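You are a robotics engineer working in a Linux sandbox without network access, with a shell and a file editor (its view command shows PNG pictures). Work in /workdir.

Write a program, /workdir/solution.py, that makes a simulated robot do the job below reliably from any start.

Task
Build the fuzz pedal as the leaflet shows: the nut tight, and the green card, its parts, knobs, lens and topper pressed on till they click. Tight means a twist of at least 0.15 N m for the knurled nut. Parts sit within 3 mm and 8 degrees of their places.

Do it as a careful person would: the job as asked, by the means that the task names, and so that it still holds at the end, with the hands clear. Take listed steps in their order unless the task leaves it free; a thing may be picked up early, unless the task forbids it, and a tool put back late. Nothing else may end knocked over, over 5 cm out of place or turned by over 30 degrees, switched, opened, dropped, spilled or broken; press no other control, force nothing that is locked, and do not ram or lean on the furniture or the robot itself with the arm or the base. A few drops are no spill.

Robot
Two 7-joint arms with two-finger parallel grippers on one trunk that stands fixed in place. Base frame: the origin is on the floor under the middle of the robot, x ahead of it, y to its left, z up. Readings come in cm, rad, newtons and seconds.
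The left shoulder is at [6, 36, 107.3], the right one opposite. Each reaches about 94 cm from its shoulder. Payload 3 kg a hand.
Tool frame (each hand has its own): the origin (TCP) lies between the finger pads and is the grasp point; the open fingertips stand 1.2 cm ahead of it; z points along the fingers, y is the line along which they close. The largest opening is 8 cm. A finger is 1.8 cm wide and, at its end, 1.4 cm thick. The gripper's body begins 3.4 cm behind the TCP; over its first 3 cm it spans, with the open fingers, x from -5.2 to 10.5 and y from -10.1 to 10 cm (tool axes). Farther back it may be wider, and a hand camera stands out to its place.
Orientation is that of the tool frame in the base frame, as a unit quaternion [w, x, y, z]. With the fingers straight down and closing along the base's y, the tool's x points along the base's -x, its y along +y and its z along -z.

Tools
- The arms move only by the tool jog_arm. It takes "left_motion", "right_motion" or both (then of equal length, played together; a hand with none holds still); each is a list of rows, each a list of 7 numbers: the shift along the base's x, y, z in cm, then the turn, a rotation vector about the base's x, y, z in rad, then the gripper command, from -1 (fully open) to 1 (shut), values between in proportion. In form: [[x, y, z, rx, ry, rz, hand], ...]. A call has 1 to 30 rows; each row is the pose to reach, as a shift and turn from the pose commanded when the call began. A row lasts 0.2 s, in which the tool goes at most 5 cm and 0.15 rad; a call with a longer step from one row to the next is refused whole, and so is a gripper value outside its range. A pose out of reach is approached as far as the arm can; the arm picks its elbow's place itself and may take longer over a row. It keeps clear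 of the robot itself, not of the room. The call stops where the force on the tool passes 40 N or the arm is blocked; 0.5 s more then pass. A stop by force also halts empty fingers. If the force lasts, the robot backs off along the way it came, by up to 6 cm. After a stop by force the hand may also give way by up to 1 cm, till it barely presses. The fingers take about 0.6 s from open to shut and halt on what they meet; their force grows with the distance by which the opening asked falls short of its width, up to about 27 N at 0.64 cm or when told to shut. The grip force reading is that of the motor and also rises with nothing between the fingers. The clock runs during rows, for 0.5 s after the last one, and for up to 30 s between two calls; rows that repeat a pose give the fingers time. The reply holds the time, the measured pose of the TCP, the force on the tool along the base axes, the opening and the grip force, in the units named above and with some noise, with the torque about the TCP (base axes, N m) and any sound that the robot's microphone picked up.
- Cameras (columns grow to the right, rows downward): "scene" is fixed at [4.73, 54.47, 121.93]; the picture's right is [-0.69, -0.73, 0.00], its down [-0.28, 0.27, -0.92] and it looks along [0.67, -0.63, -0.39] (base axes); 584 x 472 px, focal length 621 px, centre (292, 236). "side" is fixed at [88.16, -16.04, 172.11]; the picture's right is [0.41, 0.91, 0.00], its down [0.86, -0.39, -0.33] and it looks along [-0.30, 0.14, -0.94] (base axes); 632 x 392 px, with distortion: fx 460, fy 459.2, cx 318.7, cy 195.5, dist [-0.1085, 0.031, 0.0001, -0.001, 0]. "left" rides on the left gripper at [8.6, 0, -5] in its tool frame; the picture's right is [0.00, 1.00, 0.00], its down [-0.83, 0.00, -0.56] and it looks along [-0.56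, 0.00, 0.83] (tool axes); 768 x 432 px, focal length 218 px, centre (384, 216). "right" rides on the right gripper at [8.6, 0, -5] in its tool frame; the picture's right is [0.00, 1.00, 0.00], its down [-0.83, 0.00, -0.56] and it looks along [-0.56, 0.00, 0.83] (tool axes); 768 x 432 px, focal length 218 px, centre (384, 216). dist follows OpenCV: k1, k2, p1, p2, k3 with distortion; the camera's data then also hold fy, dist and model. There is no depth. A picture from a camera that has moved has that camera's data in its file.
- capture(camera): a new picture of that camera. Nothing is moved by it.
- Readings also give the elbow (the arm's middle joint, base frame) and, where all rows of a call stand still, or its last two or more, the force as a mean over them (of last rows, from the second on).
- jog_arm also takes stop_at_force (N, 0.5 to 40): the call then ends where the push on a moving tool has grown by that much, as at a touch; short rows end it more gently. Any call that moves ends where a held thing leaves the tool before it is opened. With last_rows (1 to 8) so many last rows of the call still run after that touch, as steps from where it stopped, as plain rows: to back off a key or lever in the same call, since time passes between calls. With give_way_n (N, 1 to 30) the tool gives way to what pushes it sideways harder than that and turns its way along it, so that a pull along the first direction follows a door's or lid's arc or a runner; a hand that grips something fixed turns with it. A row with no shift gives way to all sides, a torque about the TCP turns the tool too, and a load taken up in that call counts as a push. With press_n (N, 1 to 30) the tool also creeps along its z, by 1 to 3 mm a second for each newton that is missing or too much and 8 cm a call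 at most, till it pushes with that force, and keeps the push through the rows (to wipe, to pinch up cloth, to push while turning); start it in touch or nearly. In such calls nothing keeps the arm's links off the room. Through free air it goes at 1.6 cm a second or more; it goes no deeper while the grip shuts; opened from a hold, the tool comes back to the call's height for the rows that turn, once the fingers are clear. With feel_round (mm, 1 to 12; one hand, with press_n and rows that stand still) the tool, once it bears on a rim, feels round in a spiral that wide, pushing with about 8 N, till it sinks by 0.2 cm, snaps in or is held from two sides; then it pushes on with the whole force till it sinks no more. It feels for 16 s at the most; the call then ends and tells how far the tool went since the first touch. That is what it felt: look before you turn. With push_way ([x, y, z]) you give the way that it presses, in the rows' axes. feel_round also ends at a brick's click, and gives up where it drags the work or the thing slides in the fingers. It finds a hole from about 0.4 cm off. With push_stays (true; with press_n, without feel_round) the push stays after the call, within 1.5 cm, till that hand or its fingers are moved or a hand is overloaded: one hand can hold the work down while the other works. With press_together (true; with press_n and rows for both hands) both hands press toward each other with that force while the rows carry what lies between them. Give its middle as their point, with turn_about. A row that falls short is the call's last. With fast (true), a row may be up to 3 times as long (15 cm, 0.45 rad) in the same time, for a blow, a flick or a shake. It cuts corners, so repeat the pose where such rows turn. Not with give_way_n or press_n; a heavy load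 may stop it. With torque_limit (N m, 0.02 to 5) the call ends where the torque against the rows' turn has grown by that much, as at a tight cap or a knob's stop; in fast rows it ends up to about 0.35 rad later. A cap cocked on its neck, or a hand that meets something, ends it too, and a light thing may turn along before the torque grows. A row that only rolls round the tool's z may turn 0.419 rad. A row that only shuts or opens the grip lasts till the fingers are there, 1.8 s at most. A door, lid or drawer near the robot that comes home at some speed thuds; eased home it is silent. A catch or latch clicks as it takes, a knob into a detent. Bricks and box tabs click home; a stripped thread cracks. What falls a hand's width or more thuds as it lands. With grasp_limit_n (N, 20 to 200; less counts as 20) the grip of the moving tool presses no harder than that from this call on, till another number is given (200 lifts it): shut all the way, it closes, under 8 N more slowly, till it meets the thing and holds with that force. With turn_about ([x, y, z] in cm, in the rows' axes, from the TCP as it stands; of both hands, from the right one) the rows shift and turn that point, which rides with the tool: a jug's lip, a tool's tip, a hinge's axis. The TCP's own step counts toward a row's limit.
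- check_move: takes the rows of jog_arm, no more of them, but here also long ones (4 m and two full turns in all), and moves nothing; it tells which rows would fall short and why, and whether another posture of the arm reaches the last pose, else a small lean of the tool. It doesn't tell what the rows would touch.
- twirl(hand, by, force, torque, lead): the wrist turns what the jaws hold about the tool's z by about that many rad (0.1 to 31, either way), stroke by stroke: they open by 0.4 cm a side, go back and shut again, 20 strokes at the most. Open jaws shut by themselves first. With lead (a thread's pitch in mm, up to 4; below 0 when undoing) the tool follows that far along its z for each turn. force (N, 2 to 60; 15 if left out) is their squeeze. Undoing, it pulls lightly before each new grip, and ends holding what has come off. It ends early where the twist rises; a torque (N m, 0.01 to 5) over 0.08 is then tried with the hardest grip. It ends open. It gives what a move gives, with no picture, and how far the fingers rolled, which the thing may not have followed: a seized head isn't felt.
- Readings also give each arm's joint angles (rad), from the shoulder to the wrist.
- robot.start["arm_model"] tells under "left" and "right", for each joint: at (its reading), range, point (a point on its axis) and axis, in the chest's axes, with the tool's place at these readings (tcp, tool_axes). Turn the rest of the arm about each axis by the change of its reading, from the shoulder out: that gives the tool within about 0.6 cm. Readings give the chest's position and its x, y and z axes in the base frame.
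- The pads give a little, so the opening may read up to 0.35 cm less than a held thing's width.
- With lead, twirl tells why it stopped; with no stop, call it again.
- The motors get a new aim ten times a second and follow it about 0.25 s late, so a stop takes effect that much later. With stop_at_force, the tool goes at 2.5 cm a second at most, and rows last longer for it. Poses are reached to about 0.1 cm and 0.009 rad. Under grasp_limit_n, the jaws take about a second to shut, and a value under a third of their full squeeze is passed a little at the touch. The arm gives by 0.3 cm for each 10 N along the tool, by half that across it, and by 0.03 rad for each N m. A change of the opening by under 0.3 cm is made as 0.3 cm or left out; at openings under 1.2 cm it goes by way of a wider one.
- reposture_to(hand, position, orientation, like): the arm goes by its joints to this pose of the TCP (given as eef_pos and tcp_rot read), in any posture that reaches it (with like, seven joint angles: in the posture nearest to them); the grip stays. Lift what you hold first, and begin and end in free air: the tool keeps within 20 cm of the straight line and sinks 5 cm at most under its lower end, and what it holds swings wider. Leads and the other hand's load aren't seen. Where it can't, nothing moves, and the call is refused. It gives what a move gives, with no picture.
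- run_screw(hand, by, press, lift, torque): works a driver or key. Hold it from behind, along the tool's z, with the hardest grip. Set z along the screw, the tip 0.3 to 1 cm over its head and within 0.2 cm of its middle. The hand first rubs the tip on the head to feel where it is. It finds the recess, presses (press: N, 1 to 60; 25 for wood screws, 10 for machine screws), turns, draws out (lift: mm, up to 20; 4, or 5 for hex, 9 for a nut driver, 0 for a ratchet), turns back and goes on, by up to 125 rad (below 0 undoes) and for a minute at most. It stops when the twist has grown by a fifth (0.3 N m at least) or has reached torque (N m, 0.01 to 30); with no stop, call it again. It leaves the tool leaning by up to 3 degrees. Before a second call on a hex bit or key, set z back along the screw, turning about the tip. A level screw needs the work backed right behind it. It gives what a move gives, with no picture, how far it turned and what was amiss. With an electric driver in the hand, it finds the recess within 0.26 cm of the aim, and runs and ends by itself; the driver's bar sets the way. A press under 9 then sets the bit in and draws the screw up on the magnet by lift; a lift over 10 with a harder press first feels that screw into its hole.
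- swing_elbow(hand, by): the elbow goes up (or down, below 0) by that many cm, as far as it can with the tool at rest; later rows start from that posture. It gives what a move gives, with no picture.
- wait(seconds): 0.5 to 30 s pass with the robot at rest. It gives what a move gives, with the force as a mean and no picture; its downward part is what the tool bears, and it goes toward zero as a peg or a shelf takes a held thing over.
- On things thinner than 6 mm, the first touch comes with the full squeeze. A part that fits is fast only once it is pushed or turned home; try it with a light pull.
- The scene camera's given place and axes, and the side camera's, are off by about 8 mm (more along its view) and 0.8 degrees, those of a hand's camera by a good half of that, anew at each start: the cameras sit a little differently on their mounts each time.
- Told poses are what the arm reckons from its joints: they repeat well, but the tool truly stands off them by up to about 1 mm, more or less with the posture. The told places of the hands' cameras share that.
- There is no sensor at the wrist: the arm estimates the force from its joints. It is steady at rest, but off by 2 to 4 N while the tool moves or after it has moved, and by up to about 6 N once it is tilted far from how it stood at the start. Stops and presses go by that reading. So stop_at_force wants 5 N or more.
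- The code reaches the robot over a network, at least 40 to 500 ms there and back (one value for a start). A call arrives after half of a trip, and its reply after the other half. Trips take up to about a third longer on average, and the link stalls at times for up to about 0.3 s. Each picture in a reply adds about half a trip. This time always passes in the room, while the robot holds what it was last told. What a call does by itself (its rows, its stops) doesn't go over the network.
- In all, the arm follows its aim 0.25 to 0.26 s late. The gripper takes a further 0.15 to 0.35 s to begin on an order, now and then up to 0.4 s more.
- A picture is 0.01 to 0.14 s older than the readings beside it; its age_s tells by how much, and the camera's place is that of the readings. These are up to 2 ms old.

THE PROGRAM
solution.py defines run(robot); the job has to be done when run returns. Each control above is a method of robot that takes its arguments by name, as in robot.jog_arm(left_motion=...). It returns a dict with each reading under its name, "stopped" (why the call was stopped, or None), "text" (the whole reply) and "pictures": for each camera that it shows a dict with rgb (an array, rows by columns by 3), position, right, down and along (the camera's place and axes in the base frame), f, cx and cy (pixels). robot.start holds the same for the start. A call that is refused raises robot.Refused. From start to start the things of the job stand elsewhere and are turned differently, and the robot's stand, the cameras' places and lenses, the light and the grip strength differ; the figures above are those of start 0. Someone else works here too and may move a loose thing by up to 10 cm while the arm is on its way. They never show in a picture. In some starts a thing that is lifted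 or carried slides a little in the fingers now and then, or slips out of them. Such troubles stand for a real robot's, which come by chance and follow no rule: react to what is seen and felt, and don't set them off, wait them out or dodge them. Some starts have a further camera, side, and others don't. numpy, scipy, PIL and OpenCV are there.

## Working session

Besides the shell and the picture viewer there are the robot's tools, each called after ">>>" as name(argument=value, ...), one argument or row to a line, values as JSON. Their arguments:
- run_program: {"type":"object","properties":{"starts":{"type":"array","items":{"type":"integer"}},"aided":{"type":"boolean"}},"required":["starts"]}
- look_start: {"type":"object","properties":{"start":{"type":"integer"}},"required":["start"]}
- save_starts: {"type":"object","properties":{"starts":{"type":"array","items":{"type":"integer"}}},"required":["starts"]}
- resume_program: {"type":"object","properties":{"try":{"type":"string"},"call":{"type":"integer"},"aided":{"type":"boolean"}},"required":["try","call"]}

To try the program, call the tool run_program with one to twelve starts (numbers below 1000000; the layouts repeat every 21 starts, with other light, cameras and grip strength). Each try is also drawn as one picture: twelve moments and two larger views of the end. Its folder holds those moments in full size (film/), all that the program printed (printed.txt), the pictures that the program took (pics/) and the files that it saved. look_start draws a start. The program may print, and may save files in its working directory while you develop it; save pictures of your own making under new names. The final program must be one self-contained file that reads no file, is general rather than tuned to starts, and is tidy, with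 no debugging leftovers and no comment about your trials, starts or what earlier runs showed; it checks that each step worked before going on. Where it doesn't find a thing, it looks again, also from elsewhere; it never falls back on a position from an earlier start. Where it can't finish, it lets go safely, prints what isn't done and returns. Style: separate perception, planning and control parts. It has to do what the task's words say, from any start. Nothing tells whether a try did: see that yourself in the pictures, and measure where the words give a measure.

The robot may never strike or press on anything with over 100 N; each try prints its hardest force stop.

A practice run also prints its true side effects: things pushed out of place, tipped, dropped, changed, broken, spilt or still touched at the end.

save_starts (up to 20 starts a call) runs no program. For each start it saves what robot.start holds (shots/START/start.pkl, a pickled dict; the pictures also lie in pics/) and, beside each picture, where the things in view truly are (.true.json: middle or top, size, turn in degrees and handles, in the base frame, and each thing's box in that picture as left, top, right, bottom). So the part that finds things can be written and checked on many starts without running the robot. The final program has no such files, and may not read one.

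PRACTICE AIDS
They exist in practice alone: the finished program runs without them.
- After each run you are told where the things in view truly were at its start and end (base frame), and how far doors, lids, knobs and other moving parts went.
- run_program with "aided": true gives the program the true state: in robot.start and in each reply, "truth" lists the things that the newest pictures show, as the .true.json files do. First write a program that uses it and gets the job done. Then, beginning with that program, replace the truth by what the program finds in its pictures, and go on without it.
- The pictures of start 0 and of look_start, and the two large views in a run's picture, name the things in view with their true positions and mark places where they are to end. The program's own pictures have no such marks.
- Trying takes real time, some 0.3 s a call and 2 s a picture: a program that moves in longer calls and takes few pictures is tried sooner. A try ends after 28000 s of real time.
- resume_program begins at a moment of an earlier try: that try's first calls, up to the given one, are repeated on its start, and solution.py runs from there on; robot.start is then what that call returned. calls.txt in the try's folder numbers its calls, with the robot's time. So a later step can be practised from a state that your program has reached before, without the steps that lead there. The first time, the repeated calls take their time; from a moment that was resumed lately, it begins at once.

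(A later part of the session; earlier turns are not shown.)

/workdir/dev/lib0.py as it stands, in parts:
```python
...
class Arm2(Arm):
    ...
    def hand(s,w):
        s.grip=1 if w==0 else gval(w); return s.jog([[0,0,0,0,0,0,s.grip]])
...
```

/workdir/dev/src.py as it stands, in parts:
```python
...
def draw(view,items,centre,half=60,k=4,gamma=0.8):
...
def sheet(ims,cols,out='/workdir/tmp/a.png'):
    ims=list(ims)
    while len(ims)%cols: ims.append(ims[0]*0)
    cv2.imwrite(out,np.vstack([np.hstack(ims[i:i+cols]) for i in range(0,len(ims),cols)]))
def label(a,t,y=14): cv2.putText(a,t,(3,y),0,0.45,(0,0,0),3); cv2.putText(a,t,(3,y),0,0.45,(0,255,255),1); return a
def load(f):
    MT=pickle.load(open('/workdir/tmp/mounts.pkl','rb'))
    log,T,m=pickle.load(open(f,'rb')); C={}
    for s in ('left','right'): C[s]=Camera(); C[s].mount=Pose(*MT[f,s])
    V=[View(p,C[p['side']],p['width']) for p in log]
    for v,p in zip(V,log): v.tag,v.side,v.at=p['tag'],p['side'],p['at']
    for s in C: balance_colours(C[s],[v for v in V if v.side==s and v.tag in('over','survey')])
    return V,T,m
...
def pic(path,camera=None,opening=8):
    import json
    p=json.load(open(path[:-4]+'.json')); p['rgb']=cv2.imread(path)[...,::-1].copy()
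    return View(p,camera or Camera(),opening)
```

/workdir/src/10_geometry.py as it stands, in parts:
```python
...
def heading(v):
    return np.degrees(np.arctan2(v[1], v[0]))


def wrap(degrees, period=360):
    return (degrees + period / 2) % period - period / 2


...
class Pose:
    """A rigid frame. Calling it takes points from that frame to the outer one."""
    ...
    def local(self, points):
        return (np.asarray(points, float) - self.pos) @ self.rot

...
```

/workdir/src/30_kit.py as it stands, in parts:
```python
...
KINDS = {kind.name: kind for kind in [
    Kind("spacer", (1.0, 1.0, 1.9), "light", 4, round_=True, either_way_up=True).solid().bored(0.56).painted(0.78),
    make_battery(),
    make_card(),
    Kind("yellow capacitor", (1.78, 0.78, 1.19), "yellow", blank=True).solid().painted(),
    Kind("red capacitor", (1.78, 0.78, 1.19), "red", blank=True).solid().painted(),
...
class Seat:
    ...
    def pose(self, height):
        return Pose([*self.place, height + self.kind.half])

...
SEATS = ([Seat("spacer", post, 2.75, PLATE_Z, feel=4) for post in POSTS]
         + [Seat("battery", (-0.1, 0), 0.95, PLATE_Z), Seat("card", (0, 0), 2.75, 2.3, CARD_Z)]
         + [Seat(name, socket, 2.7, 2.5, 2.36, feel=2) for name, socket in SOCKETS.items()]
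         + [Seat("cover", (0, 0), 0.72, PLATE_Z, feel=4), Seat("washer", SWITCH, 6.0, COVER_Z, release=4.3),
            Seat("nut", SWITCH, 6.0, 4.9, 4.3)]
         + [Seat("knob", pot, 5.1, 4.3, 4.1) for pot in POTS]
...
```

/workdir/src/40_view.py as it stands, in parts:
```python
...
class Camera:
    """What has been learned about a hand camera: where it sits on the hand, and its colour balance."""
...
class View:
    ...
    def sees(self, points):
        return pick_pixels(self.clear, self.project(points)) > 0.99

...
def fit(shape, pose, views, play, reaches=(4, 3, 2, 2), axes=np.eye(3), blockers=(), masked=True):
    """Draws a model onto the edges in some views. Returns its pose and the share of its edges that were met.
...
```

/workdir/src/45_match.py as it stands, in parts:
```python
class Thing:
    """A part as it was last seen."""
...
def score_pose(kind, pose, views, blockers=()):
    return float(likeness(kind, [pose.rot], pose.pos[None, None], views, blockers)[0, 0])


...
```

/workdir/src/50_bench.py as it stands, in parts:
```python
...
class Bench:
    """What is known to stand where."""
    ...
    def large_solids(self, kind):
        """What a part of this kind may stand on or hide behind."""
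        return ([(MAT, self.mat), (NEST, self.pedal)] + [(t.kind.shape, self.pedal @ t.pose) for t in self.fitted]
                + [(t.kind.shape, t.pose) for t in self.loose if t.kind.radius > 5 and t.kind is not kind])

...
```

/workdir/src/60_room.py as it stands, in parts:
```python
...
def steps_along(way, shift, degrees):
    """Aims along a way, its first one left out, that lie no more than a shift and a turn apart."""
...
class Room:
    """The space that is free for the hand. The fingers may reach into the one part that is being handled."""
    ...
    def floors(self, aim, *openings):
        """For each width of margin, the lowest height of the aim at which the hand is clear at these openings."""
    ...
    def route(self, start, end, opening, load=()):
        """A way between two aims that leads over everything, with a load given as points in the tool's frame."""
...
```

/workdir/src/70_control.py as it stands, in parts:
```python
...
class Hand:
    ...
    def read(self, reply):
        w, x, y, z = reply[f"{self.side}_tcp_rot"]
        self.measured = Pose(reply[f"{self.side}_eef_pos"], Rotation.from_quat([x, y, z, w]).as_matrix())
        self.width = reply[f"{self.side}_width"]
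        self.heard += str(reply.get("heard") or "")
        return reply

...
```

```bash
cd /workdir && cat src/35_relief.py src/40_view.py
```

```text
class Relief:
    """A height map of a rectangle of the bench. Nothing is taken to be hollow below."""

    def __init__(self, centre, reach, cell):
        self.corner, self.cell = np.asarray(centre)[:2] - reach, cell
        rows, columns = np.round(2 * np.broadcast_to(reach, 2) / cell).astype(int) + 1
        self.heights = np.full((rows, columns), TABLE_Z, np.float32)

    def add(self, shape, pose):
        for corners in shape.corners:
            points = pose(corners)
            cells = (points[:, :2] - self.corner) / self.cell
            low = np.maximum(np.floor(cells.min(0)).astype(int), 0)
            high = np.maximum(np.ceil(cells.max(0)).astype(int) + 1, 0)
            patch = self.heights[low[0]:high[0], low[1]:high[1]]
            if patch.size:
                inside = np.zeros(patch.shape, np.uint8)
                cv2.fillConvexPoly(inside, cv2.convexHull(np.round((cells - low)[:, ::-1] * 16).astype(np.int32)), 1, shift=4)
                np.maximum(patch, inside * np.float32(points[:, 2].max()), out=patch)
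        return self

    def widened(self, margin):
        size = 2 * round(margin / self.cell) + 1
        return cv2.dilate(self.heights, cv2.getStructuringElement(cv2.MORPH_ELLIPSE, (size, size)))

    def cells(self, points):
        cells = ((points[..., :2] - self.corner) / self.cell + 0.5).astype(np.int32)
        rows, columns = self.heights.shape
        return np.clip(cells[..., 0], 0, rows - 1), np.clip(cells[..., 1], 0, columns - 1)

    def at(self, points, heights=None):
        return (self.heights if heights is None else heights)[self.cells(points)]

    def lifts(self, points, maps):
        """For each of some maps like this one, how far the points have to rise to lie above it."""
        cells = self.cells(points)
        return np.array([(heights[cells] - points[:, 2]).max() for heights in maps])
# ---------------------------------------------------------------------------
# Perception: pictures, and models fitted to them
# ---------------------------------------------------------------------------

def blur(image, sigma):
    return cv2.GaussianBlur(image, (0, 0), sigma)


def pick_pixels(image, uv):
    """The image at pixel positions of any shape; zero outside."""
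    count, width = uv.size // 2, 1024
    places = np.zeros((count // width + 1, width, 2), np.float32)
    places.reshape(-1, 2)[:count] = uv.reshape(-1, 2)
    values = cv2.remap(image, places, None, cv2.INTER_LINEAR)
    return values.reshape(-1, *image.shape[2:])[:count].reshape(uv.shape[:-1] + image.shape[2:])


def ramp(x, low, high):
    return np.clip((x - low) / (high - low), 0, 1)


def doubled(normals):
    """Directions as double angles, which makes opposite ones equal."""
    return np.stack([normals[..., 0] ** 2 - normals[..., 1] ** 2, 2 * normals[..., 0] * normals[..., 1]], -1)


def tint_map(image, name):
    """How much each pixel of a colour-balanced image looks like a named colour, in light or in shade."""
    r, g, b = cv2.split(image)
    top = np.maximum(np.maximum(r, g), b)
    scale = top + 0.06
    return {"red": lambda: ramp((r - g - 1.2 * np.abs(g - b)) / scale, 0.2, 0.4),
            "orange": lambda: ramp(np.minimum(r - g, 1.8 * (g - b)) / scale, 0.2, 0.3),
            "yellow": lambda: ramp((g - b - 0.8 * np.abs(r - g)) / scale, 0.14, 0.28),
            "green": lambda: ramp((g - np.maximum(r, b)) / scale, 0.08, 0.22),
            "blue": lambda: ramp(np.minimum(b - g, 1.5 * (g - r)) / scale, 0.05, 0.14),
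            "navy": lambda: ramp((g - r) / scale, 0.17, 0.23) * ramp((b - g) / scale, 0.1, 0.18),
            "black": lambda: ramp(top, 0.5, 0.36) * ramp(np.abs(b - r) / scale, 0.32, 0.2),
            "light": lambda: ramp(top, 0.22, 0.42) * ramp(np.ptp(image, axis=2) / scale, 0.36, 0.2)}[name]()


class Camera:
    """What has been learned about a hand camera: where it sits on the hand, and its colour balance."""

    def __init__(self):
        self.mount = CAMERA_MOUNT
        self.gain = np.full(3, 1 / 190, np.float32)


class View:
    """A picture from a hand camera, with the hand's pose and opening."""

    def __init__(self, picture, camera, opening):
        u, _, vt = np.linalg.svd(np.column_stack([picture["right"], picture["down"], picture["along"]]))
        self.hand = Pose(picture["position"], u @ vt) @ CAMERA_MOUNT.inverse()
        self.raw, self.camera, self.opening = picture["rgb"], camera, opening
        self.focal, self.centre = picture["f"], np.array([picture["cx"], picture["cy"]]) - 0.5
        self.eye, self.tints = self.hand @ camera.mount, {}

    def renewed(self, hand=None):
        """The same picture under the camera's present calibration, optionally with the hand put elsewhere."""
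        view = object.__new__(View)
        for name in ("raw", "camera", "opening", "focal", "centre"):
            setattr(view, name, getattr(self, name))
        view.hand = hand or self.hand
        view.eye, view.tints = view.hand @ self.camera.mount, {}
        return view

    def project(self, points):
        q = self.eye.local(points)
        return q[..., :2] / np.maximum(q[..., 2:], 0.05) * self.focal + self.centre

    def on_level(self, uv, z):
        """Where the rays through these pixels meet a level plane."""
        uv = np.asarray(uv, float)
        rays = np.concatenate([(uv - self.centre) / self.focal, np.ones(uv.shape[:-1] + (1,))], -1) @ self.eye.rot.T
        return self.eye.pos + rays * (z - self.eye.pos[2]) / np.minimum(rays[..., 2:], -1e-3)

    def scale(self, point):
        """Pixels per cm at a point."""
        return self.focal / max(self.eye.local(point)[2], 1.0)

    @cached_property
    def image(self):
        return blur(self.raw.astype(np.float32) * self.camera.gain, 0.7)

    @cached_property
    def clear(self):
        """One where the hand itself does not fill the picture."""
        mask = np.zeros(self.raw.shape[:2], np.uint8)
        mask[3:-3, 3:-3] = 1
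        rings = [cut_corners(cut) for cut in FINGER_CUTS]
        for first, second in zip(rings, rings[1:]):
            for corners in both_fingers(np.vstack([first, second]), self.opening):
                cv2.fillConvexPoly(mask, cv2.convexHull(self.project(self.hand(corners)).round().astype(np.int32)), 0)
        mask[int(self.project(self.hand(BODY_EDGE))[:, 1].min()) - 2:] = 0
        return cv2.erode(mask, np.ones((3, 3), np.uint8)).astype(np.float32)

    def sees(self, points):
        return pick_pixels(self.clear, self.project(points)) > 0.99

    @cached_property
    def edges(self):
        """Per pixel, the edge's direction as a double angle; its length is near one on the crest of a clear edge."""
        level = np.sqrt(self.image + 0.02)
        gx, gy = cv2.Sobel(level, -1, 1, 0, scale=0.125), cv2.Sobel(level, -1, 0, 1, scale=0.125)
        xx, yy, xy = (gx * gx).sum(2), (gy * gy).sum(2), (gx * gy).sum(2)
        norm = 1.6 * blur(xx + yy, 1.8) + 0.018 ** 2
        return np.dstack([(xx - yy) / norm, 2 * xy / norm])

    @cached_property
    def soft_edges(self):
        return 1.3 * blur(self.edges, 1.0)

    @cached_property
    def speckle(self):
        """High where edges of several directions lie close together, as round a small thing; zero along a line."""
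        edges = self.edges * self.clear[..., None]
        return blur(np.linalg.norm(edges, axis=2), 5.0) - np.linalg.norm(blur(edges, 5.0), axis=2)

    def tint(self, name):
        if name not in self.tints:
            self.tints[name] = tint_map(self.image, name)
        return self.tints[name]

    def edge_normals(self, points, tangents):
        uv = self.project(points)
        along = unit(self.project(points + 0.01 * tangents) - uv + 1e-9)
        return uv, along[..., ::-1] * [1, -1]

    def nearest_edges(self, uv, normals, reach):
        """For each pixel position, the offset along its normal to the clearest edge near by, and a trust in it."""
        steps = np.arange(-reach - 1, reach + 1.01, 0.5)
        profile = pick_pixels(self.image, uv[:, None] + normals[:, None] * steps[:, None])
        slope = np.linalg.norm(profile[:, 2:] - profile[:, :-2], axis=2)
        left, middle, right = slope[:, :-2], slope[:, 1:-1], slope[:, 2:]
        noise = 0.025 + 0.045 * np.sqrt(profile.mean((1, 2)))[:, None]
        trust = (middle >= np.maximum(left, right)) * middle ** 2 / (middle ** 2 + noise ** 2)
        best = (trust * middle ** 0.3 * np.exp(-0.5 * (steps[2:-2] / (0.8 * reach)) ** 2)).argmax(1)
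        at = np.arange(len(uv)), best
        bend = np.minimum(left[at] - 2 * middle[at] + right[at], -1e-6)
        return steps[2:-2][best] + np.clip(0.25 * (left[at] - right[at]) / bend, -0.5, 0.5), trust[at]


def visible_samples(shape, pose, view, blockers=(), masked=True):
    """Points and tangents of the edges that a view should show."""
    eye = pose.local(view.eye.pos)
    samples = shape.facing(eye)
    keep = np.ones(len(samples), bool)
    if len(shape.planes) > 1:
        keep &= ~shape.hides(eye, samples[:, :3])
    points = pose(samples[:, :3])
    for other, where in blockers:
        keep &= ~other.hides(where.local(view.eye.pos), where.local(points), -0.05)
    if masked:
        keep &= view.sees(points)
    return points[keep], samples[keep, 3:6] @ pose.rot.T


def measure_edges(shape, pose, view, reach, blockers=(), masked=True):
    """For each visible sample: its point, how its picture moves with it, the offset to the edge found, and a trust."""
    points, tangents = visible_samples(shape, pose, view, blockers, masked)
    uv, normals = view.edge_normals(points, tangents)
    q = view.eye.local(points)
    pull = np.column_stack([normals, -(normals * q[:, :2]).sum(1) / q[:, 2]]) * view.focal / q[:, 2:]
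    return (points, pull @ view.eye.rot.T, *view.nearest_edges(uv, normals, reach))


def robust_step(rows, offsets, trusts, reach, play, moved):
    """The change that best explains the offsets, outliers aside, and the share of the edges that it meets."""
    rows, offsets, trusts = np.vstack(rows), np.concatenate(offsets), np.concatenate(trusts)
    step, width = np.zeros(len(play)), 0.3 * reach
    for _ in range(5):
        weights = 0.3 * trusts / (1 + ((offsets - rows @ step) / width) ** 2) ** 1.5 / width ** 2
        step = np.linalg.solve(rows.T @ (rows * weights[:, None]) + np.diag(play ** -2),
                               rows.T @ (weights * offsets) - moved / play ** 2)
    return step, float(np.sum(trusts * np.exp(-0.5 * ((offsets - rows @ step) / 0.8) ** 2)) / (len(trusts) + 1))


def fit(shape, pose, views, play, reaches=(4, 3, 2, 2), axes=np.eye(3), blockers=(), masked=True):
    """Draws a model onto the edges in some views. Returns its pose and the share of its edges that were met.

    play holds how far the pose may be off: three shifts (cm) along the axes and three turns (degrees) about them.
    shape may be a function of the view.
    """
    play = np.concatenate([play[:3], np.radians(play[3:])]) + 1e-6
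    moved, met = np.zeros(6), 0.0
    for reach in reaches:
        points, pulls, offsets, trusts = zip(*(
            measure_edges(shape(view) if callable(shape) else shape, pose, view, reach, blockers, masked) for view in views))
        rows = [np.hstack([pull @ axes, np.cross(p - pose.pos, pull) @ axes]) for p, pull in zip(points, pulls)]
        step, met = robust_step(rows, offsets, trusts, reach, play, moved)
        moved += step
        pose = Pose(pose.pos + axes @ step[:3], turn(axes @ step[3:]) @ pose.rot)
    return pose, met


def edge_scores(shape, pose, shifts, view, field, masked=True):
    """How well a field of edges follows the model when it is moved by each of the shifts."""
    points, tangents = visible_samples(shape, pose, view, masked=masked)
    directions = doubled(view.edge_normals(points, tangents)[1])
    return (pick_pixels(field, view.project(points + shifts[:, None])) * directions).sum((1, 2)) / (len(points) + 1)


def grid(radius, step, axes=(X, Y)):
    ticks = np.arange(-round(radius / step), round(radius / step) + 1) * step
    shifts = np.array(list(product(ticks, repeat=len(axes)))) @ np.array(axes)
    return shifts[np.linalg.norm(shifts, axis=1) <= radius + step / 2]


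def calibrate_mount(camera, views):
    """Finds where the camera truly sits, from the fingers in its pictures. Returns the share of their edges met."""
    camera.mount = CAMERA_MOUNT
    views = [view.renewed(Pose()) for view in views]

    def fingers(view):
        return hand_edges(round(view.opening, 2))

    shifts = grid(1.1, 0.12, (X, Y, Z))
    score = sum(edge_scores(fingers(v), Pose(), shifts, v, blur(v.edges, 2.0), masked=False)
                for v in views[::max(1, len(views) // 4)])
    starts = []
    for shift in shifts[np.argsort(-score)[:150]]:
        if len(starts) < 4 and all(np.linalg.norm(shift - other) > 0.25 for other in starts):
            starts.append(shift)
    pose, met = max((fit(fingers, Pose(shift), views, (1, 1, 1, 0.6, 0.6, 0.6), (6, 5, 4, 3, 2, 2), masked=False)
                     for shift in starts), key=lambda result: result[1])
    camera.mount = pose.inverse() @ CAMERA_MOUNT
    return met


def refine_mount(camera, views, solids):
    """Refines the camera's place on the hand by the fingers and by things that stand level at known heights."""
    play = np.array([0.5, 0.5, 0.5, 0.02, 0.02, 0.02] + [0.5, 0.5, 0.05] * len(solids))
    shapes, poses = map(list, zip(*solids))
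    moved = np.zeros(len(play))
    for reach in (5, 4, 3, 2, 2):
        rows, offsets, trusts = [], [], []
        for view in views:
            view.eye = view.hand @ camera.mount
            for i, (shape, pose) in enumerate([*zip(shapes, poses), (hand_edges(round(view.opening, 2)), view.hand)]):
                on_bench = i < len(solids)
                others = [solid for j, solid in enumerate(zip(shapes, poses)) if j != i and on_bench]
                points, pull, offset, trust = measure_edges(shape, pose, view, reach, others, masked=on_bench)
                row = np.zeros((len(points), len(play)))
                row[:, :6] = -np.hstack([pull @ view.hand.rot, np.cross(points - view.eye.pos, pull) @ view.hand.rot])
                if on_bench:
                    row[:, 6 + 3 * i:9 + 3 * i] = np.column_stack([pull[:, :2], np.cross(points - pose.pos, pull)[:, 2]])
                rows.append(row)
                offsets.append(offset)
                trusts.append(trust)
        step, _ = robust_step(rows, offsets, trusts, reach, play, moved)
        moved += step
        camera.mount = Pose(camera.mount.pos + step[:3], turn(step[3:6]) @ camera.mount.rot)
        poses = [Pose(pose.pos + [dx, dy, 0], turn(angle * Z) @ pose.rot)
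                 for pose, (dx, dy, angle) in zip(poses, step[6:].reshape(-1, 3))]


def balance_colours(camera, views):
    """Scales the camera's colours so that the well-lit grey bench reads one in each of them."""
    pixels = np.vstack([view.raw[view.clear > 0][::23] for view in views]).astype(np.float32)
    pixels = pixels[(np.ptp(pixels, axis=1) < 0.25 * pixels.max(1)) & (pixels.max(1) < 252)]
    camera.gain = 1 / np.median(pixels[pixels.sum(1) > np.percentile(pixels.sum(1), 45)], axis=0)
```

```bash
cd /workdir && ls runs/021_start3 runs/021_start3/film | head -50; grep -n "" runs/021_start3/printed.txt | sed -n '/chip/,$p' | cut -c1-200 | tail -62
```

```text
runs/021_start3:
calls.txt
film
film.png
pics
printed.txt
solution.py
state_0.pkl
state_1.pkl
state_2.pkl
state_3.pkl
state_4.pkl
state_5.pkl
state_6.pkl
state_7.pkl
state_8.pkl
views.pkl

runs/021_start3/film:
00_0s.png
01_37s.png
02_98s.png
03_160s.png
04_232s.png
05_331s.png
06_458s.png
07_643s.png
08_837s.png
09_1040s.png
10_1219s.png
11_1378s.png
101:[438 832s] ===== 8 chip cpu59
102:[441 834s]  see chip (6.30,-8.48,1.03) yaw0 t0 s0.52 v1  TRUE d[-0.1, 0.1, -0.0] y0 t0
103:[446 843s]  MAT r c0.6 d0.66 p0.0 w0.80 (6.30,-8.48,1.92)y0p0 > (0.14,-11.95,1.33)y0p0  TRUE d[-0.1, 0.1, -0.0] y0 t0
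104:[450 853s]     jog  (0.10,-11.93,2.87) F [-0.0, 1.0, -0.0] w0.0  stopped in row 9 (right hand): the held thing left the tool; the commanded pose is now the  
105:Trying again: stopped in row 9 (right hand): the held thing left the tool; the commanded pose is now the measured one.
106:[454 857s]  see chip (0.01,-11.92,0.40) yaw0 t0 s0.47 v1  TRUE d[0.0, -0.0, -0.0] y1 t0
107:[458 862s]  FIT r c1.3 d0.43 p0.0 w1.98 (0.01,-11.17,1.52)y90p0 > (-1.00,2.29,4.02)y90p0  TRUE d[0.0, -0.0, 0.0] y1 t0
108:[463 873s]   load d[-0.05, -0.01, -0.04] r[0.0, 1.5, -1.1] s0.30 w1.89  TRUE d[0.0, -0.1, 0.1] y1 t0
109:[466 890s]     jog feel (-0.89,2.45,3.98) F [-1.0, 2.0, 0.0] w1.89  stopped in row 6 (right hand): it sank and bears again, or is held from two sides; the com [' [0.05, 0.06, 0.01]'] 
110:[466 890s]   let go (-0.89,1.69,2.46)
111:[476 903s]  NOT chip (-0.95,1.68,2.86) yaw-0 t0 s-0.01 v2  TRUE d[-0.0, -0.1, 0.0] y2 t0
112:[480 916s]  sweep right 0 20 17
113:[507 957s]  NOT chip (-10.74,24.49,0.40) yaw90 t0 s-0.12 v2  TRUE d[9.7, -22.9, 2.5] y2 t0
114:[514 974s]  NOT chip (-13.29,-40.49,-0.60) yaw55 t0 s-0.20 v2  TRUE d[12.4, 42.0, 3.5] y2 t0
115:[514 974s]  sweep left 0 20 17
116:[541 1016s]  NOT chip (-13.36,-11.81,-0.60) yaw90 t0 s-0.24 v2  TRUE d[10.0, -2.5, 1.0] y35 t0
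117:[548 1032s]  NOT chip (-10.89,31.91,-0.60) yaw90 t0 s-0.14 v2  TRUE d[7.5, -46.3, 1.0] y35 t0
118:[556 1050s]  NOT chip (-13.29,-6.98,-0.60) yaw43 t0 s-0.26 v2  TRUE d[9.9, -7.4, 1.0] y35 t0
119:[556 1050s]  sweep right 50 15 13
120:[578 1077s]  sweep left 50 15 13
121:[605 1117s]  NOT chip (-10.54,13.67,0.40) yaw106 t0 s-0.05 v2  TRUE d[8.8, -29.5, 0.0] y72 t0
122:[605 1117s]  sweep right -50 15 13
123:[608 1128s]     jog  (-4.16,-9.77,6.73) F [-0.0, 2.0, -0.0] w8.0  stopped in row 12 (right hand): the force on the tool passed its limit at 40 N (the readin  
124:Trying again: stopped in row 12 (right hand): the force on the tool passed its limit at 40 N (the readings are from after the stop); the commanded pose is now the measured one.
125:[609 1130s]  sweep right 0 20 17
126:[634 1159s]  NOT chip (-13.39,-40.79,-0.60) yaw50 t0 s-0.15 v2  TRUE d[11.7, 24.9, 1.0] y72 t0
127:[641 1172s]  NOT chip (-13.60,-43.34,-0.60) yaw-81 t90 s-0.17 v2  TRUE d[11.9, 27.5, 1.0] y72 t0
128:[641 1172s]  sweep left 0 20 17
129:[667 1208s]  NOT chip (-13.67,-12.39,-0.61) yaw-76 t90 s-0.22 v2  TRUE d[11.9, -3.5, 1.0] y72 t0
130:[674 1220s]  NOT chip (-13.46,-8.08,-0.60) yaw90 t0 s-0.19 v2  TRUE d[11.7, -7.8, 1.0] y72 t0
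131:[682 1235s]  NOT chip (0.62,-8.50,0.41) yaw-72 t0 s-0.18 v2  TRUE d[-2.4, -7.3, -0.0] y72 t0
132:[682 1235s]  sweep right 50 15 13
133:[683 1241s]     jog  (-15.92,56.76,23.95) F [-1.0, 1.0, -1.0] w8.0 pop None  
134:[704 1262s]  sweep left 50 15 13
135:[730 1299s]  NOT chip (-5.34,14.18,0.39) yaw-179 t180 s-0.07 v2  TRUE d[3.6, -30.0, 0.0] y72 t0
136:[730 1299s]  sweep right -50 15 13
137:[749 1323s]  sweep left -50 15 13
138:[776 1366s]  NOT chip (-11.15,-15.39,0.01) yaw-141 t111 s-0.13 v2  TRUE d[9.4, -0.4, 0.4] y72 t0
139:Stopped: no chip is to be found. Not done: chip, cover, washer, nut, knob, knob, knob, topper, lens.
140:[778 1378s]     jog  (-15.81,44.04,23.04) F [0.0, 1.0, -0.0] w7.96  stopped in row 17 (left hand): the arm was blocked; the commanded pose is now the measured  
141:[778 1378s] Traceback (most recent call last):
142:  File "solution.py", line 1878, in run
143:    try: _run(_Robot(robot))
144:         ~~~~^^^^^^^^^^^^^^^
145:  File "solution.py", line 1816, in run
146:    job.park(job.hand)
147:    ~~~~~~~~^^^^^^^^^^
148:  File "solution.py", line 1533, in park
149:    hand.travel(way)
150:    ~~~~~~~~~~~^^^^^
151:  File "solution.py", line 1467, in travel
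152:    raise Mishap(stopped)
153:<run_path>.Mishap: stopped in row 17 (left hand): the arm was blocked; the commanded pose is now the measured one
154:
155:[778 1378s] END cpu168
```

```bash
cd /workdir && sed -n '500,560p' runs/021_start3/calls.txt | cut -c1-170
```

```text
500 946.2 s check_move
501 948.9 s jog_arm
502 949.2 s capture
503 949.9 s check_move
504 955.0 s jog_arm
505 956.0 s jog_arm
506 957.4 s jog_arm
507 957.6 s capture
508 963.2 s check_move
509 967.3 s jog_arm
510 967.5 s capture
511 968.2 s check_move
512 972.7 s jog_arm
513 974.1 s jog_arm
514 974.3 s capture
515 982.4 s jog_arm
516 982.6 s check_move
517 985.4 s jog_arm
518 985.7 s capture
519 986.0 s check_move
520 987.8 s jog_arm
521 988.0 s capture
522 988.4 s check_move
523 990.2 s jog_arm
524 990.4 s capture
525 990.8 s check_move
526 992.5 s jog_arm
527 992.7 s capture
528 993.1 s check_move
529 994.8 s jog_arm
530 995.1 s capture
531 995.4 s check_move
532 997.2 s jog_arm
533 997.4 s capture
534 1003.5 s check_move
535 1007.2 s jog_arm
536 1007.5 s capture
537 1008.2 s check_move
538 1013.3 s jog_arm
539 1014.2 s jog_arm
540 1015.6 s jog_arm
541 1015.8 s capture
542 1021.9 s check_move
543 1025.0 s jog_arm
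544 1025.3 s capture
545 1026.1 s check_move
546 1030.7 s jog_arm
547 1032.0 s jog_arm
548 1032.3 s capture
549 1038.6 s check_move
550 1039.9 s jog_arm
551 1043.6 s jog_arm
552 1043.9 s capture
553 1044.6 s check_move
554 1049.1 s jog_arm
555 1050.5 s jog_arm
556 1050.7 s capture
557 1056.4 s jog_arm
558 1057.3 s jog_arm
559 1057.5 s check_move
560 1061.3 s jog_arm
```

```bash
cd /workdir && ls runs/021_start3/pics | grep png | sed -n '/^47/,/^56/p' | tr '\n' ' '; cat dev/src.py
```

```text
478_right.png 482_right.png 489_right.png 495_right.png 503_right.png 507_right.png 512_right.png 522_right.png 526_right.png 530_left.png 534_right.png 537_right.png 540_right.png 543_right.png 547_right.png 550_right.png 553_right.png 558_right.png 561_right.png import glob,pickle,sys,time
for _f in sorted(glob.glob('/workdir/src/*.py')): exec(compile(open(_f).read(),_f,'exec'))
np.set_printoptions(suppress=True,precision=3,linewidth=170)
RUNS=sorted(glob.glob('/workdir/runs/01[78]*/log.pkl'))
def draw(view,items,centre,half=60,k=4,gamma=0.8):
    u,v=view.project(np.array(centre,float)); u,v=int(u)-half,int(v)-half
    a=cv2.copyMakeBorder(view.raw,400,400,400,400,cv2.BORDER_CONSTANT); u=int(np.clip(u,-400,768+400-2*half)); v=int(np.clip(v,-400,432+400-2*half))
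    a=a[v+400:v+400+2*half,u+400:u+400+2*half,::-1]
    a=cv2.resize((255*(a/255.)**gamma).astype(np.uint8),None,fx=k,fy=k,interpolation=cv2.INTER_CUBIC)
    for shape,pose,*col in items:
        p,_=visible_samples(shape,pose,view)
        for q in (view.project(p)-[u,v]+.5)*k-.5: cv2.circle(a,tuple((q*16).astype(int).tolist()),18,col[0] if col else (255,0,255),-1,cv2.LINE_AA,4)
    return a[::-1,::-1].copy()
def sheet(ims,cols,out='/workdir/tmp/a.png'):
    ims=list(ims)
    while len(ims)%cols: ims.append(ims[0]*0)
    cv2.imwrite(out,np.vstack([np.hstack(ims[i:i+cols]) for i in range(0,len(ims),cols)]))
def label(a,t,y=14): cv2.putText(a,t,(3,y),0,0.45,(0,0,0),3); cv2.putText(a,t,(3,y),0,0.45,(0,255,255),1); return a
def load(f):
    MT=pickle.load(open('/workdir/tmp/mounts.pkl','rb'))
    log,T,m=pickle.load(open(f,'rb')); C={}
    for s in ('left','right'): C[s]=Camera(); C[s].mount=Pose(*MT[f,s])
    V=[View(p,C[p['side']],p['width']) for p in log]
    for v,p in zip(V,log): v.tag,v.side,v.at=p['tag'],p['side'],p['at']
    for s in C: balance_colours(C[s],[v for v in V if v.side==s and v.tag in('over','survey')])
    return V,T,m
def ortho(view,c,z,hx,hy,ppc=40,gamma=0.7,ticks=True):
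    xs=c[0]+hx-(np.arange(int(2*hx*ppc))+.5)/ppc; ys=c[1]+hy-(np.arange(int(2*hy*ppc))+.5)/ppc
    P=np.stack(np.broadcast_arrays(xs[:,None],ys[None,:],np.float64(z)),-1)
    a=cv2.remap(view.raw,*view.project(P).astype(np.float32).transpose(2,0,1),cv2.INTER_CUBIC)[...,::-1]
    a=np.ascontiguousarray((255*(a/255.)**gamma).astype(np.uint8))
    if ticks:
        for i in range(-int(hx),int(hx)+1):
            for j in range(-int(hy),int(hy)+1):
                cv2.circle(a,(int((hy-j)*ppc),int((hx-i)*ppc)),2 if i==j==0 else 1,(255,0,255),-1)
    return a
def pic(path,camera=None,opening=8):
    import json
    p=json.load(open(path[:-4]+'.json')); p['rgb']=cv2.imread(path)[...,::-1].copy()
    return View(p,camera or Camera(),opening)
```

```bash
cd /workdir && cat >> dev/src.py <<'EOF'
def run_views(run):
    """call number -> View, of a traced run"""
    run=glob.glob(f'/workdir/runs/{run}*')[0]
    vs=pickle.load(open(run+'/views.pkl','rb')); st=sorted(glob.glob(run+'/state_*.pkl'),key=lambda f:int(f.split('_')[-1][:-4]))
    d=pickle.load(open(st[0],'rb')); C={}
    for s,(m,g,*_) in d['hands'].items(): C[s]=Camera(); C[s].mount=Pose(*m); C[s].gain=g
    fs=sorted([f for f in glob.glob(run+'/pics/*.png') if f.endswith(('left.png','right.png')) and not f.split('/')[-1].startswith('000')],key=lambda f:int(f.split('/')[-1].split('_')[0]))
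    class L(dict):
        def __missing__(s,n):
            i=[v[0] for v in vs].index(n); s[n]=pic(fs[i],C[vs[i][1]],vs[i][2]); s[n].n=n; return s[n]
    V=L(); V.list=[v[0] for v in vs]; V.files=fs; V.run=run; return V
def run_bench(run,k):
    run=glob.glob(f'/workdir/runs/{run}*')[0]; d=pickle.load(open(f'{run}/state_{k}.pkl','rb')); b=Bench(Pose(*d['mat'])); b.pedal=Pose(*d['pedal'])
    b.loose,b.fitted=([Thing(KINDS[n],Pose(*p),s) for n,p,s in d[k]] for k in('loose','fitted')); return b
EOF
cat > tmp/x.py <<'EOF'
exec(open('/workdir/dev/src.py').read())
V=run_views('021'); print(len(V.list),len(V.files)); print([ (n,f.split('/')[-1]) for n,f in zip(V.list,V.files) if 460<n<545])
b=run_bench('021',8)
ims=[label(draw(V[n],[],b.pedal([0,0,2]),half=110,k=1.5),str(n)) for n in V.list if 470<n<545 and V[n].sees(b.pedal([[0,0,2]]))[0]]
sheet(ims,5)
EOF
python3 tmp/x.py; ls runs/021_start3/pics | head -8
```

```text
173 173
[(463, '512_right.png'), (472, '522_right.png'), (476, '526_right.png'), (480, '530_left.png'), (484, '534_right.png'), (487, '537_right.png'), (490, '540_right.png'), (493, '543_right.png'), (496, '547_right.png'), (499, '550_right.png'), (502, '553_right.png'), (507, '558_right.png'), (510, '561_right.png'), (514, '565_right.png'), (518, '569_left.png'), (521, '573_left.png'), (524, '576_left.png'), (527, '579_left.png'), (530, '582_left.png'), (533, '585_left.png'), (536, '588_left.png'), (541, '593_left.png'), (544, '596_left.png')]
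000_left.json
000_left.png
000_right.json
000_right.png
000_scene.json
000_scene.png
000_side.json
000_side.png
```

View /workdir/tmp/a.png

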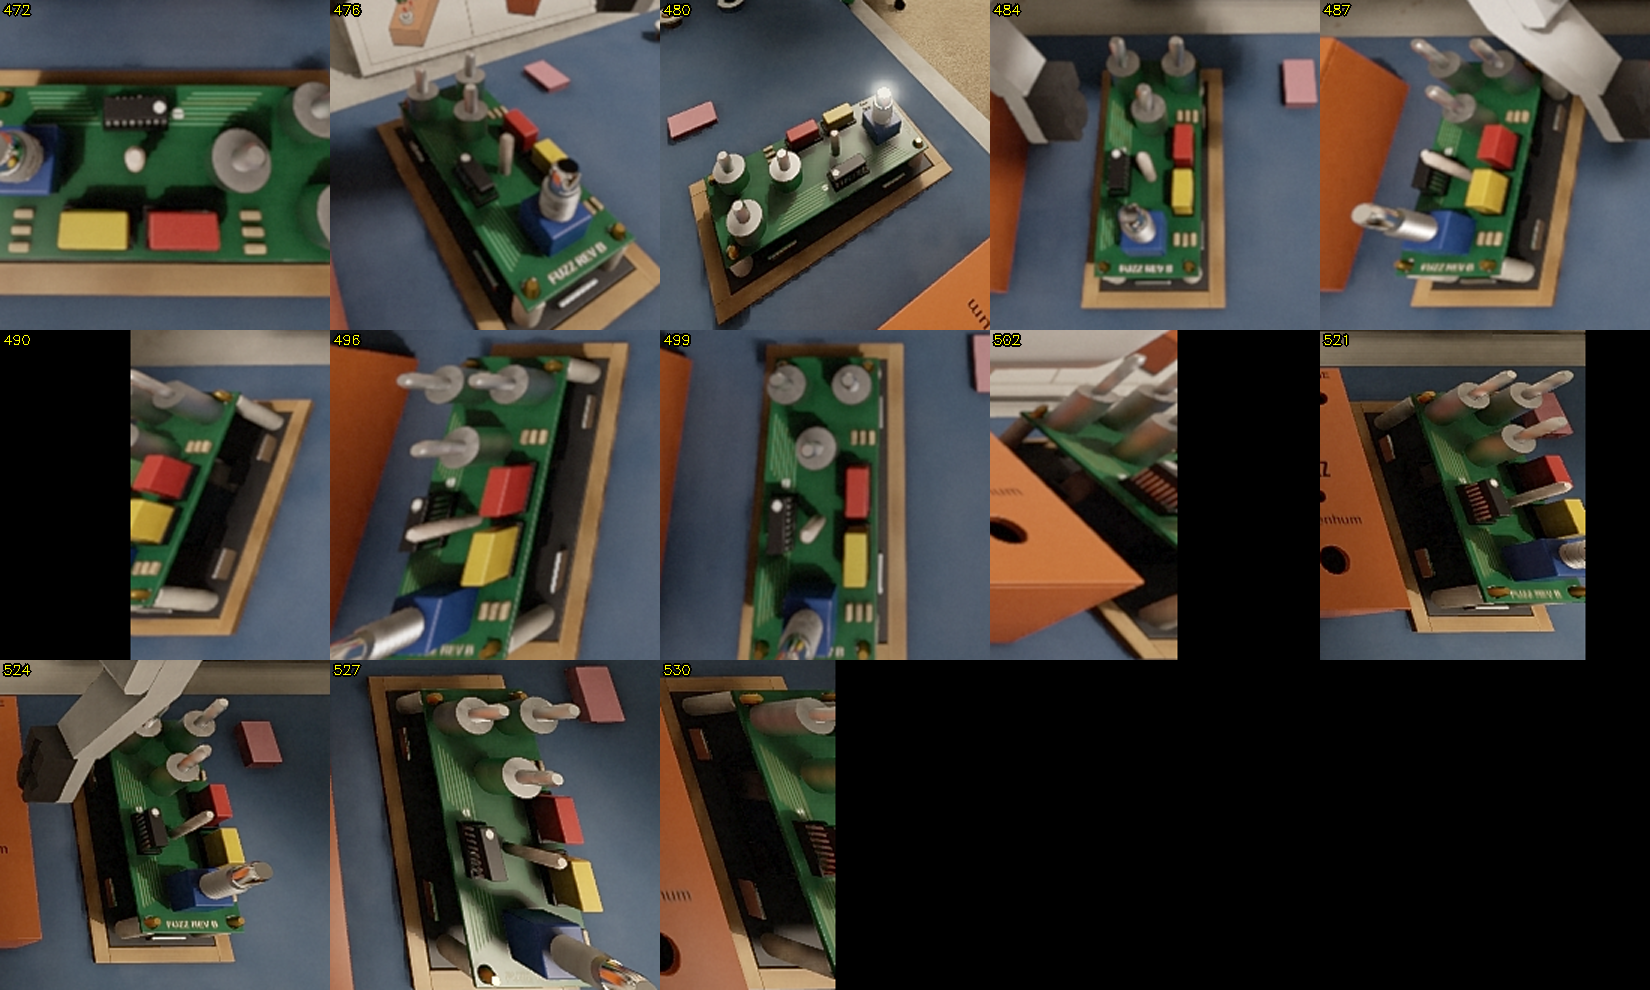

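```bash
cd /workdir && cat > tmp/x.py <<'EOF'
exec(open('/workdir/dev/src.py').read())
V=run_views('021'); b=run_bench('021',8); b.loose=[t for t in b.loose if t.kind.name!='chip']
def aim(v):
    rot=v.hand.rot; return np.array([*v.hand.pos,wrap(heading(rot[:,1])-90),np.degrees(np.arcsin(rot[2,0]))])
room=Room(b); a,e=aim(V[536]),aim(V[541]); print(a,e); way=room.route(a,e,8); print(np.array(way))
for name,w in(('whole',[a]+way),('skipping',[a]+way[1:])):
    print(name,min(x[2]-room.floors(x,8)[2] for x in steps_along(w,1,3)))
seat=SEATS[8]; k=seat.kind; solids=b.large_solids(k)
for ns in([472],[476],[480],[472,476],[472,476,480],[484],[527]):
    vs=[V[n] for n in ns]; p=fit(k.shape,b.pedal@seat.pose(seat.rest),vs,(.1,.1,.1,2,2,5),blockers=solids)[0]
    s1=score_pose(k,p,vs,solids); pl=k.shape.planes; k.shape.planes=pl*2; s2=score_pose(k,p,vs,solids); k.shape.planes=pl
    print(ns,b.pedal.local(p.pos),round(s1,2),round(s2,2))
print('empty')
for n in V.list:
    if 330<n<465 and V[n].sees(b.pedal([[-1,1.5,3]]))[0] and np.linalg.norm(V[n].eye.pos-b.pedal.pos)<18:
        vs=[V[n]]; p=fit(k.shape,b.pedal@seat.pose(seat.rest),vs,(.1,.1,.1,2,2,5),blockers=solids)[0]
        s1=score_pose(k,p,vs,solids); pl=k.shape.planes; k.shape.planes=pl*2; s2=score_pose(k,p,vs,solids); k.shape.planes=pl
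        print(n,round(s1,2),round(s2,2),end=' | ')
EOF
python3 tmp/x.py
```

```text
[ 52.013 -18.849  80.098  -0.191   5.14 ] [  41.806  -21.197   83.321 -150.528  -15.106]
[[  41.806  -21.197   83.321 -150.528  -15.106]]
whole 2.0848593923781777Traceback (most recent call last):
  File "/workdir/tmp/x.py", line 7, in <module>
    print(name,min(x[2]-room.floors(x,8)[2] for x in steps_along(w,1,3)))
               ~~~^^^^^^^^^^^^^^^^^^^^^^^^^^^^^^^^^^^^^^^^^^^^^^^^^^^^^^
ValueError: min() iterable argument is empty
```

```bash
cd /workdir && sed -i 's/aim(V\[536\]),aim(V\[541\])/aim(V[533]),aim(V[536])/' tmp/x.py && python3 tmp/x.py
```

```text
[68.729 30.985 85.35  -0.338 19.878] [ 52.013 -18.849  80.098  -0.191   5.14 ]
[[ 52.013 -18.849  84.308  -0.191   5.14 ]
 [ 52.013 -18.849  80.098  -0.191   5.14 ]]
whole 1.046075249706945
skipping -2.6074455047045575
[472] [-0.962  1.515  2.911] -0.14 0.23
[476] [-0.949  1.524  2.946] -0.13 0.25
[480] [-0.937  1.462  2.916] -0.31 -0.07
[472, 476] [-0.957  1.515  2.939] -0.07 0.31
[472, 476, 480] [-0.955  1.504  2.951] -0.14 0.21
[484] [-0.925  1.518  2.93 ] -0.11 0.21
[527] [-0.95   1.458  2.958] -0.18 0.03
empty
331 -0.35 -0.19 | 336 -0.35 -0.15 | 342 -0.47 -0.31 | 351 -0.27 0.0 | 355 -0.47 -0.18 | 363 -0.33 0.01 | 367 -0.19 0.04 | 371 -0.24 0.08 | 421 -0.57 -0.26 | 430 -0.32 -0.03 | 434 -0.39 -0.16 | 441 -0.43 -0.26 | 446 -0.39 -0.24 | 454 -0.4 -0.23 | 463 -0.55 -0.25 | 
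```

```bash
cd /workdir && sed -n '1,100p' runs/021_start3/printed.txt | grep -v "see \|short" | cut -c1-150 | sed 's/stopped in row [0-9]* ([a-z]* hand): //; s/, as far along.*//; s/TRUE/T/'
```

```text
[5 8s]  sweep left
[23 22s]  sweep right
[42 42s] mat [59.33 -7.02 76.  ] -0.03 pedal [59.23 -7.04 76.  ] -0.07 missing [] low []
[42 42s] ===== 0 spacer cpu30
[50 85s]  FIT r c0.7 d0.80 p0.0 w0.99 (-8.83,31.97,1.46)y15p0 > (5.60,-2.00,1.70)y15p0  T d[-0.0, 0.1, -0.0] y-9 t0
[55 98s]   load d[0.06, -0.0, 0.02] r[-0.0, 0.8, 0.0] s0.52 w0.9  T d[-0.0, 0.0, -0.1] y-8 t0
[59 112s]     jog feel (5.71,-1.93,2.01) F [-0.0, 0.0, 1.0] w0.9  it sank and bears again, or is held from two sides; t
[60 114s]     jog 7 (5.71,-1.93,2.01) F [-1.0, 0.0, 2.0] w0.9  touch
[61 119s]     jog feel (5.65,-1.97,2.00) F [0.0, 0.0, 0.0] w0.9  it sank and bears again, or is held from two sides; th
[63 126s]     jog feel (5.68,-1.88,1.99) F [-1.0, -1.0, 2.0] w0.9  it sank and bears again, or is held from two sides; 
[63 126s]   let go (5.69,-1.88,0.59)
[72 139s] ===== 1 spacer cpu33
[80 152s]  FIT l c0.5 d0.81 p0.0 w0.99 (-2.74,35.29,0.44)y-75p0 > (5.60,2.00,1.70)y-45p0  T d[-0.0, -0.0, -0.1] y55 t0
[85 164s]   load d[-0.01, 0.0, -0.02] r[0.0, -1.8, 0.0] s0.16 w0.94  T d[-0.0, -0.1, -0.1] y85 t0
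[88 173s]   let go (5.61,2.05,0.37)
[98 189s] ===== 2 spacer cpu34
[106 198s]  FIT l c0.9 d0.79 p0.0 w0.99 (6.39,34.93,1.32)y-30p0 > (-5.60,-2.00,2.56)y-30p0  T d[-0.0, -0.0, -0.1] y29 t0
[111 211s]   load d[0.02, 0.01, 0.02] r[0.0, -0.5, 0.0] s0.11 w0.9  T d[-0.1, 0.0, -0.1] y29 t0
[114 219s]   let go (-5.54,-1.92,0.34)
[124 234s] ===== 3 spacer cpu36
[131 244s]  FIT l c0.5 d0.81 p0.0 w0.99 (-6.54,38.65,0.44)y15p0 > (-5.60,2.00,1.70)y15p0  T d[0.0, -0.1, -0.1] y-20 t0
[136 257s]   load d[0.05, 0.0, -0.07] r[-0.1, -1.3, -0.0] s0.49 w0.97  T d[-0.2, -0.1, -0.0] y-20 t0
[140 270s]     jog feel (-5.60,2.10,2.06) F [2.0, -2.0, 1.0] w0.94  it sank and bears again, or is held from two sides; 
[141 272s]     jog 7 (-5.61,2.10,2.06) F [1.0, -2.0, 1.0] w0.94  touch
[142 279s]     jog feel (-5.47,2.05,2.05) F [-2.0, 2.0, 2.0] w0.94  it sank and bears again, or is held from two sides; 
[143 281s]     jog 7 (-5.47,2.04,2.06) F [-0.0, 0.0, 1.0] w0.94  touch
[144 286s]     jog feel (-5.60,2.05,2.05) F [0.0, 0.0, 0.0] w0.94  it sank and bears again, or is held from two sides; t
[144 286s]   let go (-5.60,2.04,0.65)
[154 299s] ===== 4 battery cpu38
[163 314s]  MAT l c1.4 d0.70 p0.0 w4.62 (12.61,24.98,0.60)y-12p-27 > (-2.17,-10.40,1.60)y-12p-27  T d[-0.0, 0.1, 0.0] y78 t0
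[169 331s]   let go (-1.49,-10.50,0.03)
[180 349s]  FIT l c0.6 d0.77 p0.0 w4.62 (-1.75,-10.64,1.92)y-12p0 > (-0.10,0.20,2.22)y-90p0  T d[-0.0, 0.2, -0.0] y78 t0
[184 359s]     jog  (-1.44,-8.77,4.34) F [-1.0, -1.0, -1.0] w0.67  the held thing left the tool; the commanded pose is n
Trying again: the held thing left the tool; the commanded pose is now the measured one.
[185 362s]     jog 7 (-1.40,-8.76,3.02) F [1.0, -1.0, 0.0] w0.0  touch
[200 390s]  NOT battery (-1.26,-8.86,3.27) yaw65 t0 s-0.02 v3  T d[-0.3, -1.9, -2.4] y78 t0
[207 395s]  FIT r c0.2 d0.74 p0.0 w2.58 (-1.48,-10.73,1.32)y78p0 > (0.00,0.00,1.62)y0p0  T d[-0.1, 0.1, 0.1] y78 t0
[212 407s]   load d[0.04, 0.01, -0.03] r[0.0, 0.3, -0.6] s-0.02 w2.6  T d[0.1, 0.1, 0.0] y0 t0
[214 412s]   let go (-0.12,-0.02,0.30)
[224 425s] ===== 5 card cpu44
[231 435s]  FIT r c1.5 d0.57 p1.2 w5.00 (0.00,19.23,1.67)y-0p0 > (0.00,0.00,3.04)y0p0  T d[-0.0, 0.1, 1.8] y0 t0
[236 446s]   load d[0.06, 0.0, 0.04] r[-0.4, -0.1, 0.1] s0.21 w4.94  T d[-0.1, 0.0, 1.8] y0 t0
[238 451s]   let go (0.03,0.01,2.41)
[251 475s]     jog 19 (-0.95,0.02,3.92) F [-1.0, 0.0, 0.0] w2.04 snap touch
[252 477s] ===== 6 red capacitor cpu46
[260 487s]  MAT r c2.1 d0.40 p0.0 w1.78 (-8.59,-28.93,1.55)y53p51 > (-6.56,-11.24,1.73)y53p-32  T d[-0.0, 0.1, -0.0] y-37 t90
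[265 502s]   let go (-5.91,-10.37,0.01)
[275 512s]  FIT r c0.4 d0.82 p0.0 w1.78 (-6.20,-10.77,1.52)y54p0 > (0.32,-2.08,4.02)y90p0  T d[0.0, 0.1, 0.0] y-37 t0
[280 523s]   load d[0.07, -0.0, -0.02] r[0.0, -4.6, -0.0] s0.61 w1.72  T d[0.0, 0.0, -0.0] y0 t0
[283 544s]     jog feel (0.34,-2.05,4.05) F [1.0, 7.0, 6.0] w1.72  None [' [-0.01, -0.06, 0.01]'] 
[283 544s]   let go (0.35,-1.70,2.53)
[296 567s]     jog 19 (0.31,-1.65,4.83) F [-1.0, 2.0, -0.0] w0.0 snap touch
[297 569s] ===== 7 yellow capacitor cpu48
[304 578s]  MAT r c0.7 d0.64 p0.0 w1.78 (-2.48,-31.86,1.32)y38p0 > (-4.45,-13.43,1.33)y68p0  T d[-0.1, 0.1, -0.0] y128 t90
[309 592s]   let go (-4.47,-13.36,-0.09)
[320 606s]  MAT r c2.7 d0.39 p0.4 w1.78 (-4.22,-12.69,1.58)y68p45 > (-4.83,-9.85,1.65)y68p-32  T d[0.0, 0.0, 0.0] y158 t90
[325 621s]   let go (-4.46,-8.87,0.08)
[336 637s]  FIT r c2.6 d0.77 p0.4 w0.78 (-4.31,-9.21,1.55)y158p0 > (-2.29,-1.73,4.05)y-0p0  T d[-0.1, 0.0, -0.0] y-22 t180
[342 652s]   load d[-0.07, -0.0, -0.07] r[-0.0, 2.9, 0.0] s0.11 w0.73  T d[-0.1, 0.0, 0.1] y-180 t179
[345 669s]     jog feel (-2.25,-1.55,3.92) F [0.0, 1.0, -0.0] w0.73  it sank and bears again, or is held from two sides
[345 669s]   let go (-2.05,-1.56,2.37)
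[358 691s]     jog 19 (-2.17,-1.77,4.79) F [-1.0, 1.0, 0.0] w0.0  touch
[359 693s]     jog 6 (-2.22,-1.74,4.80) F [-1.0, 0.0, 0.0] w0.0  touch
[371 708s]  MAT r c1.8 d0.73 p1.2 w0.78 (-2.28,-1.65,4.02)y0p0 > (-4.64,-11.99,1.62)y0p0  T d[-0.0, 0.1, 0.0] y-180 t180
[376 722s]   let go (-4.47,-11.97,0.07)
[386 734s]  MAT r c1.1 d0.69 p0.0 w0.78 (-5.02,-11.98,1.60)y0p-32 > (-3.98,-14.18,1.62)y60p51  T d[0.0, 0.0, -0.0] y-180 t180
[391 749s]   let go (-4.44,-14.94,0.54)
[401 761s]  MAT r c1.0 d0.76 p0.0 w0.78 (-4.70,-15.44,1.58)y60p-25 > (-4.19,-14.55,1.64)y60p51  T d[0.0, 0.1, 0.0] y-119 t90
[406 776s]   let go (-4.43,-14.94,0.27)
[416 787s]  FIT r c1.6 d0.77 p0.0 w0.78 (-4.49,-15.05,1.52)y60p0 > (-2.29,-1.73,4.02)y-0p0  T d[0.0, 0.1, -0.0] y-120 t0
[421 799s]   load d[-0.05, -0.0, -0.05] r[-0.0, 2.8, 0.0] s0.06 w0.73  T d[-0.0, 0.1, 0.1] y-180 t0
[424 808s]     jog feel (-2.35,-1.71,3.97) F [0.0, 3.0, -0.0] w0.73  it sank and bears again, or is held from two sides
[424 808s]   let go (-2.14,-1.71,2.45)
[437 830s]     jog 19 (-2.17,-1.69,4.81) F [0.0, 1.0, -0.0] w0.0 snap touch
```

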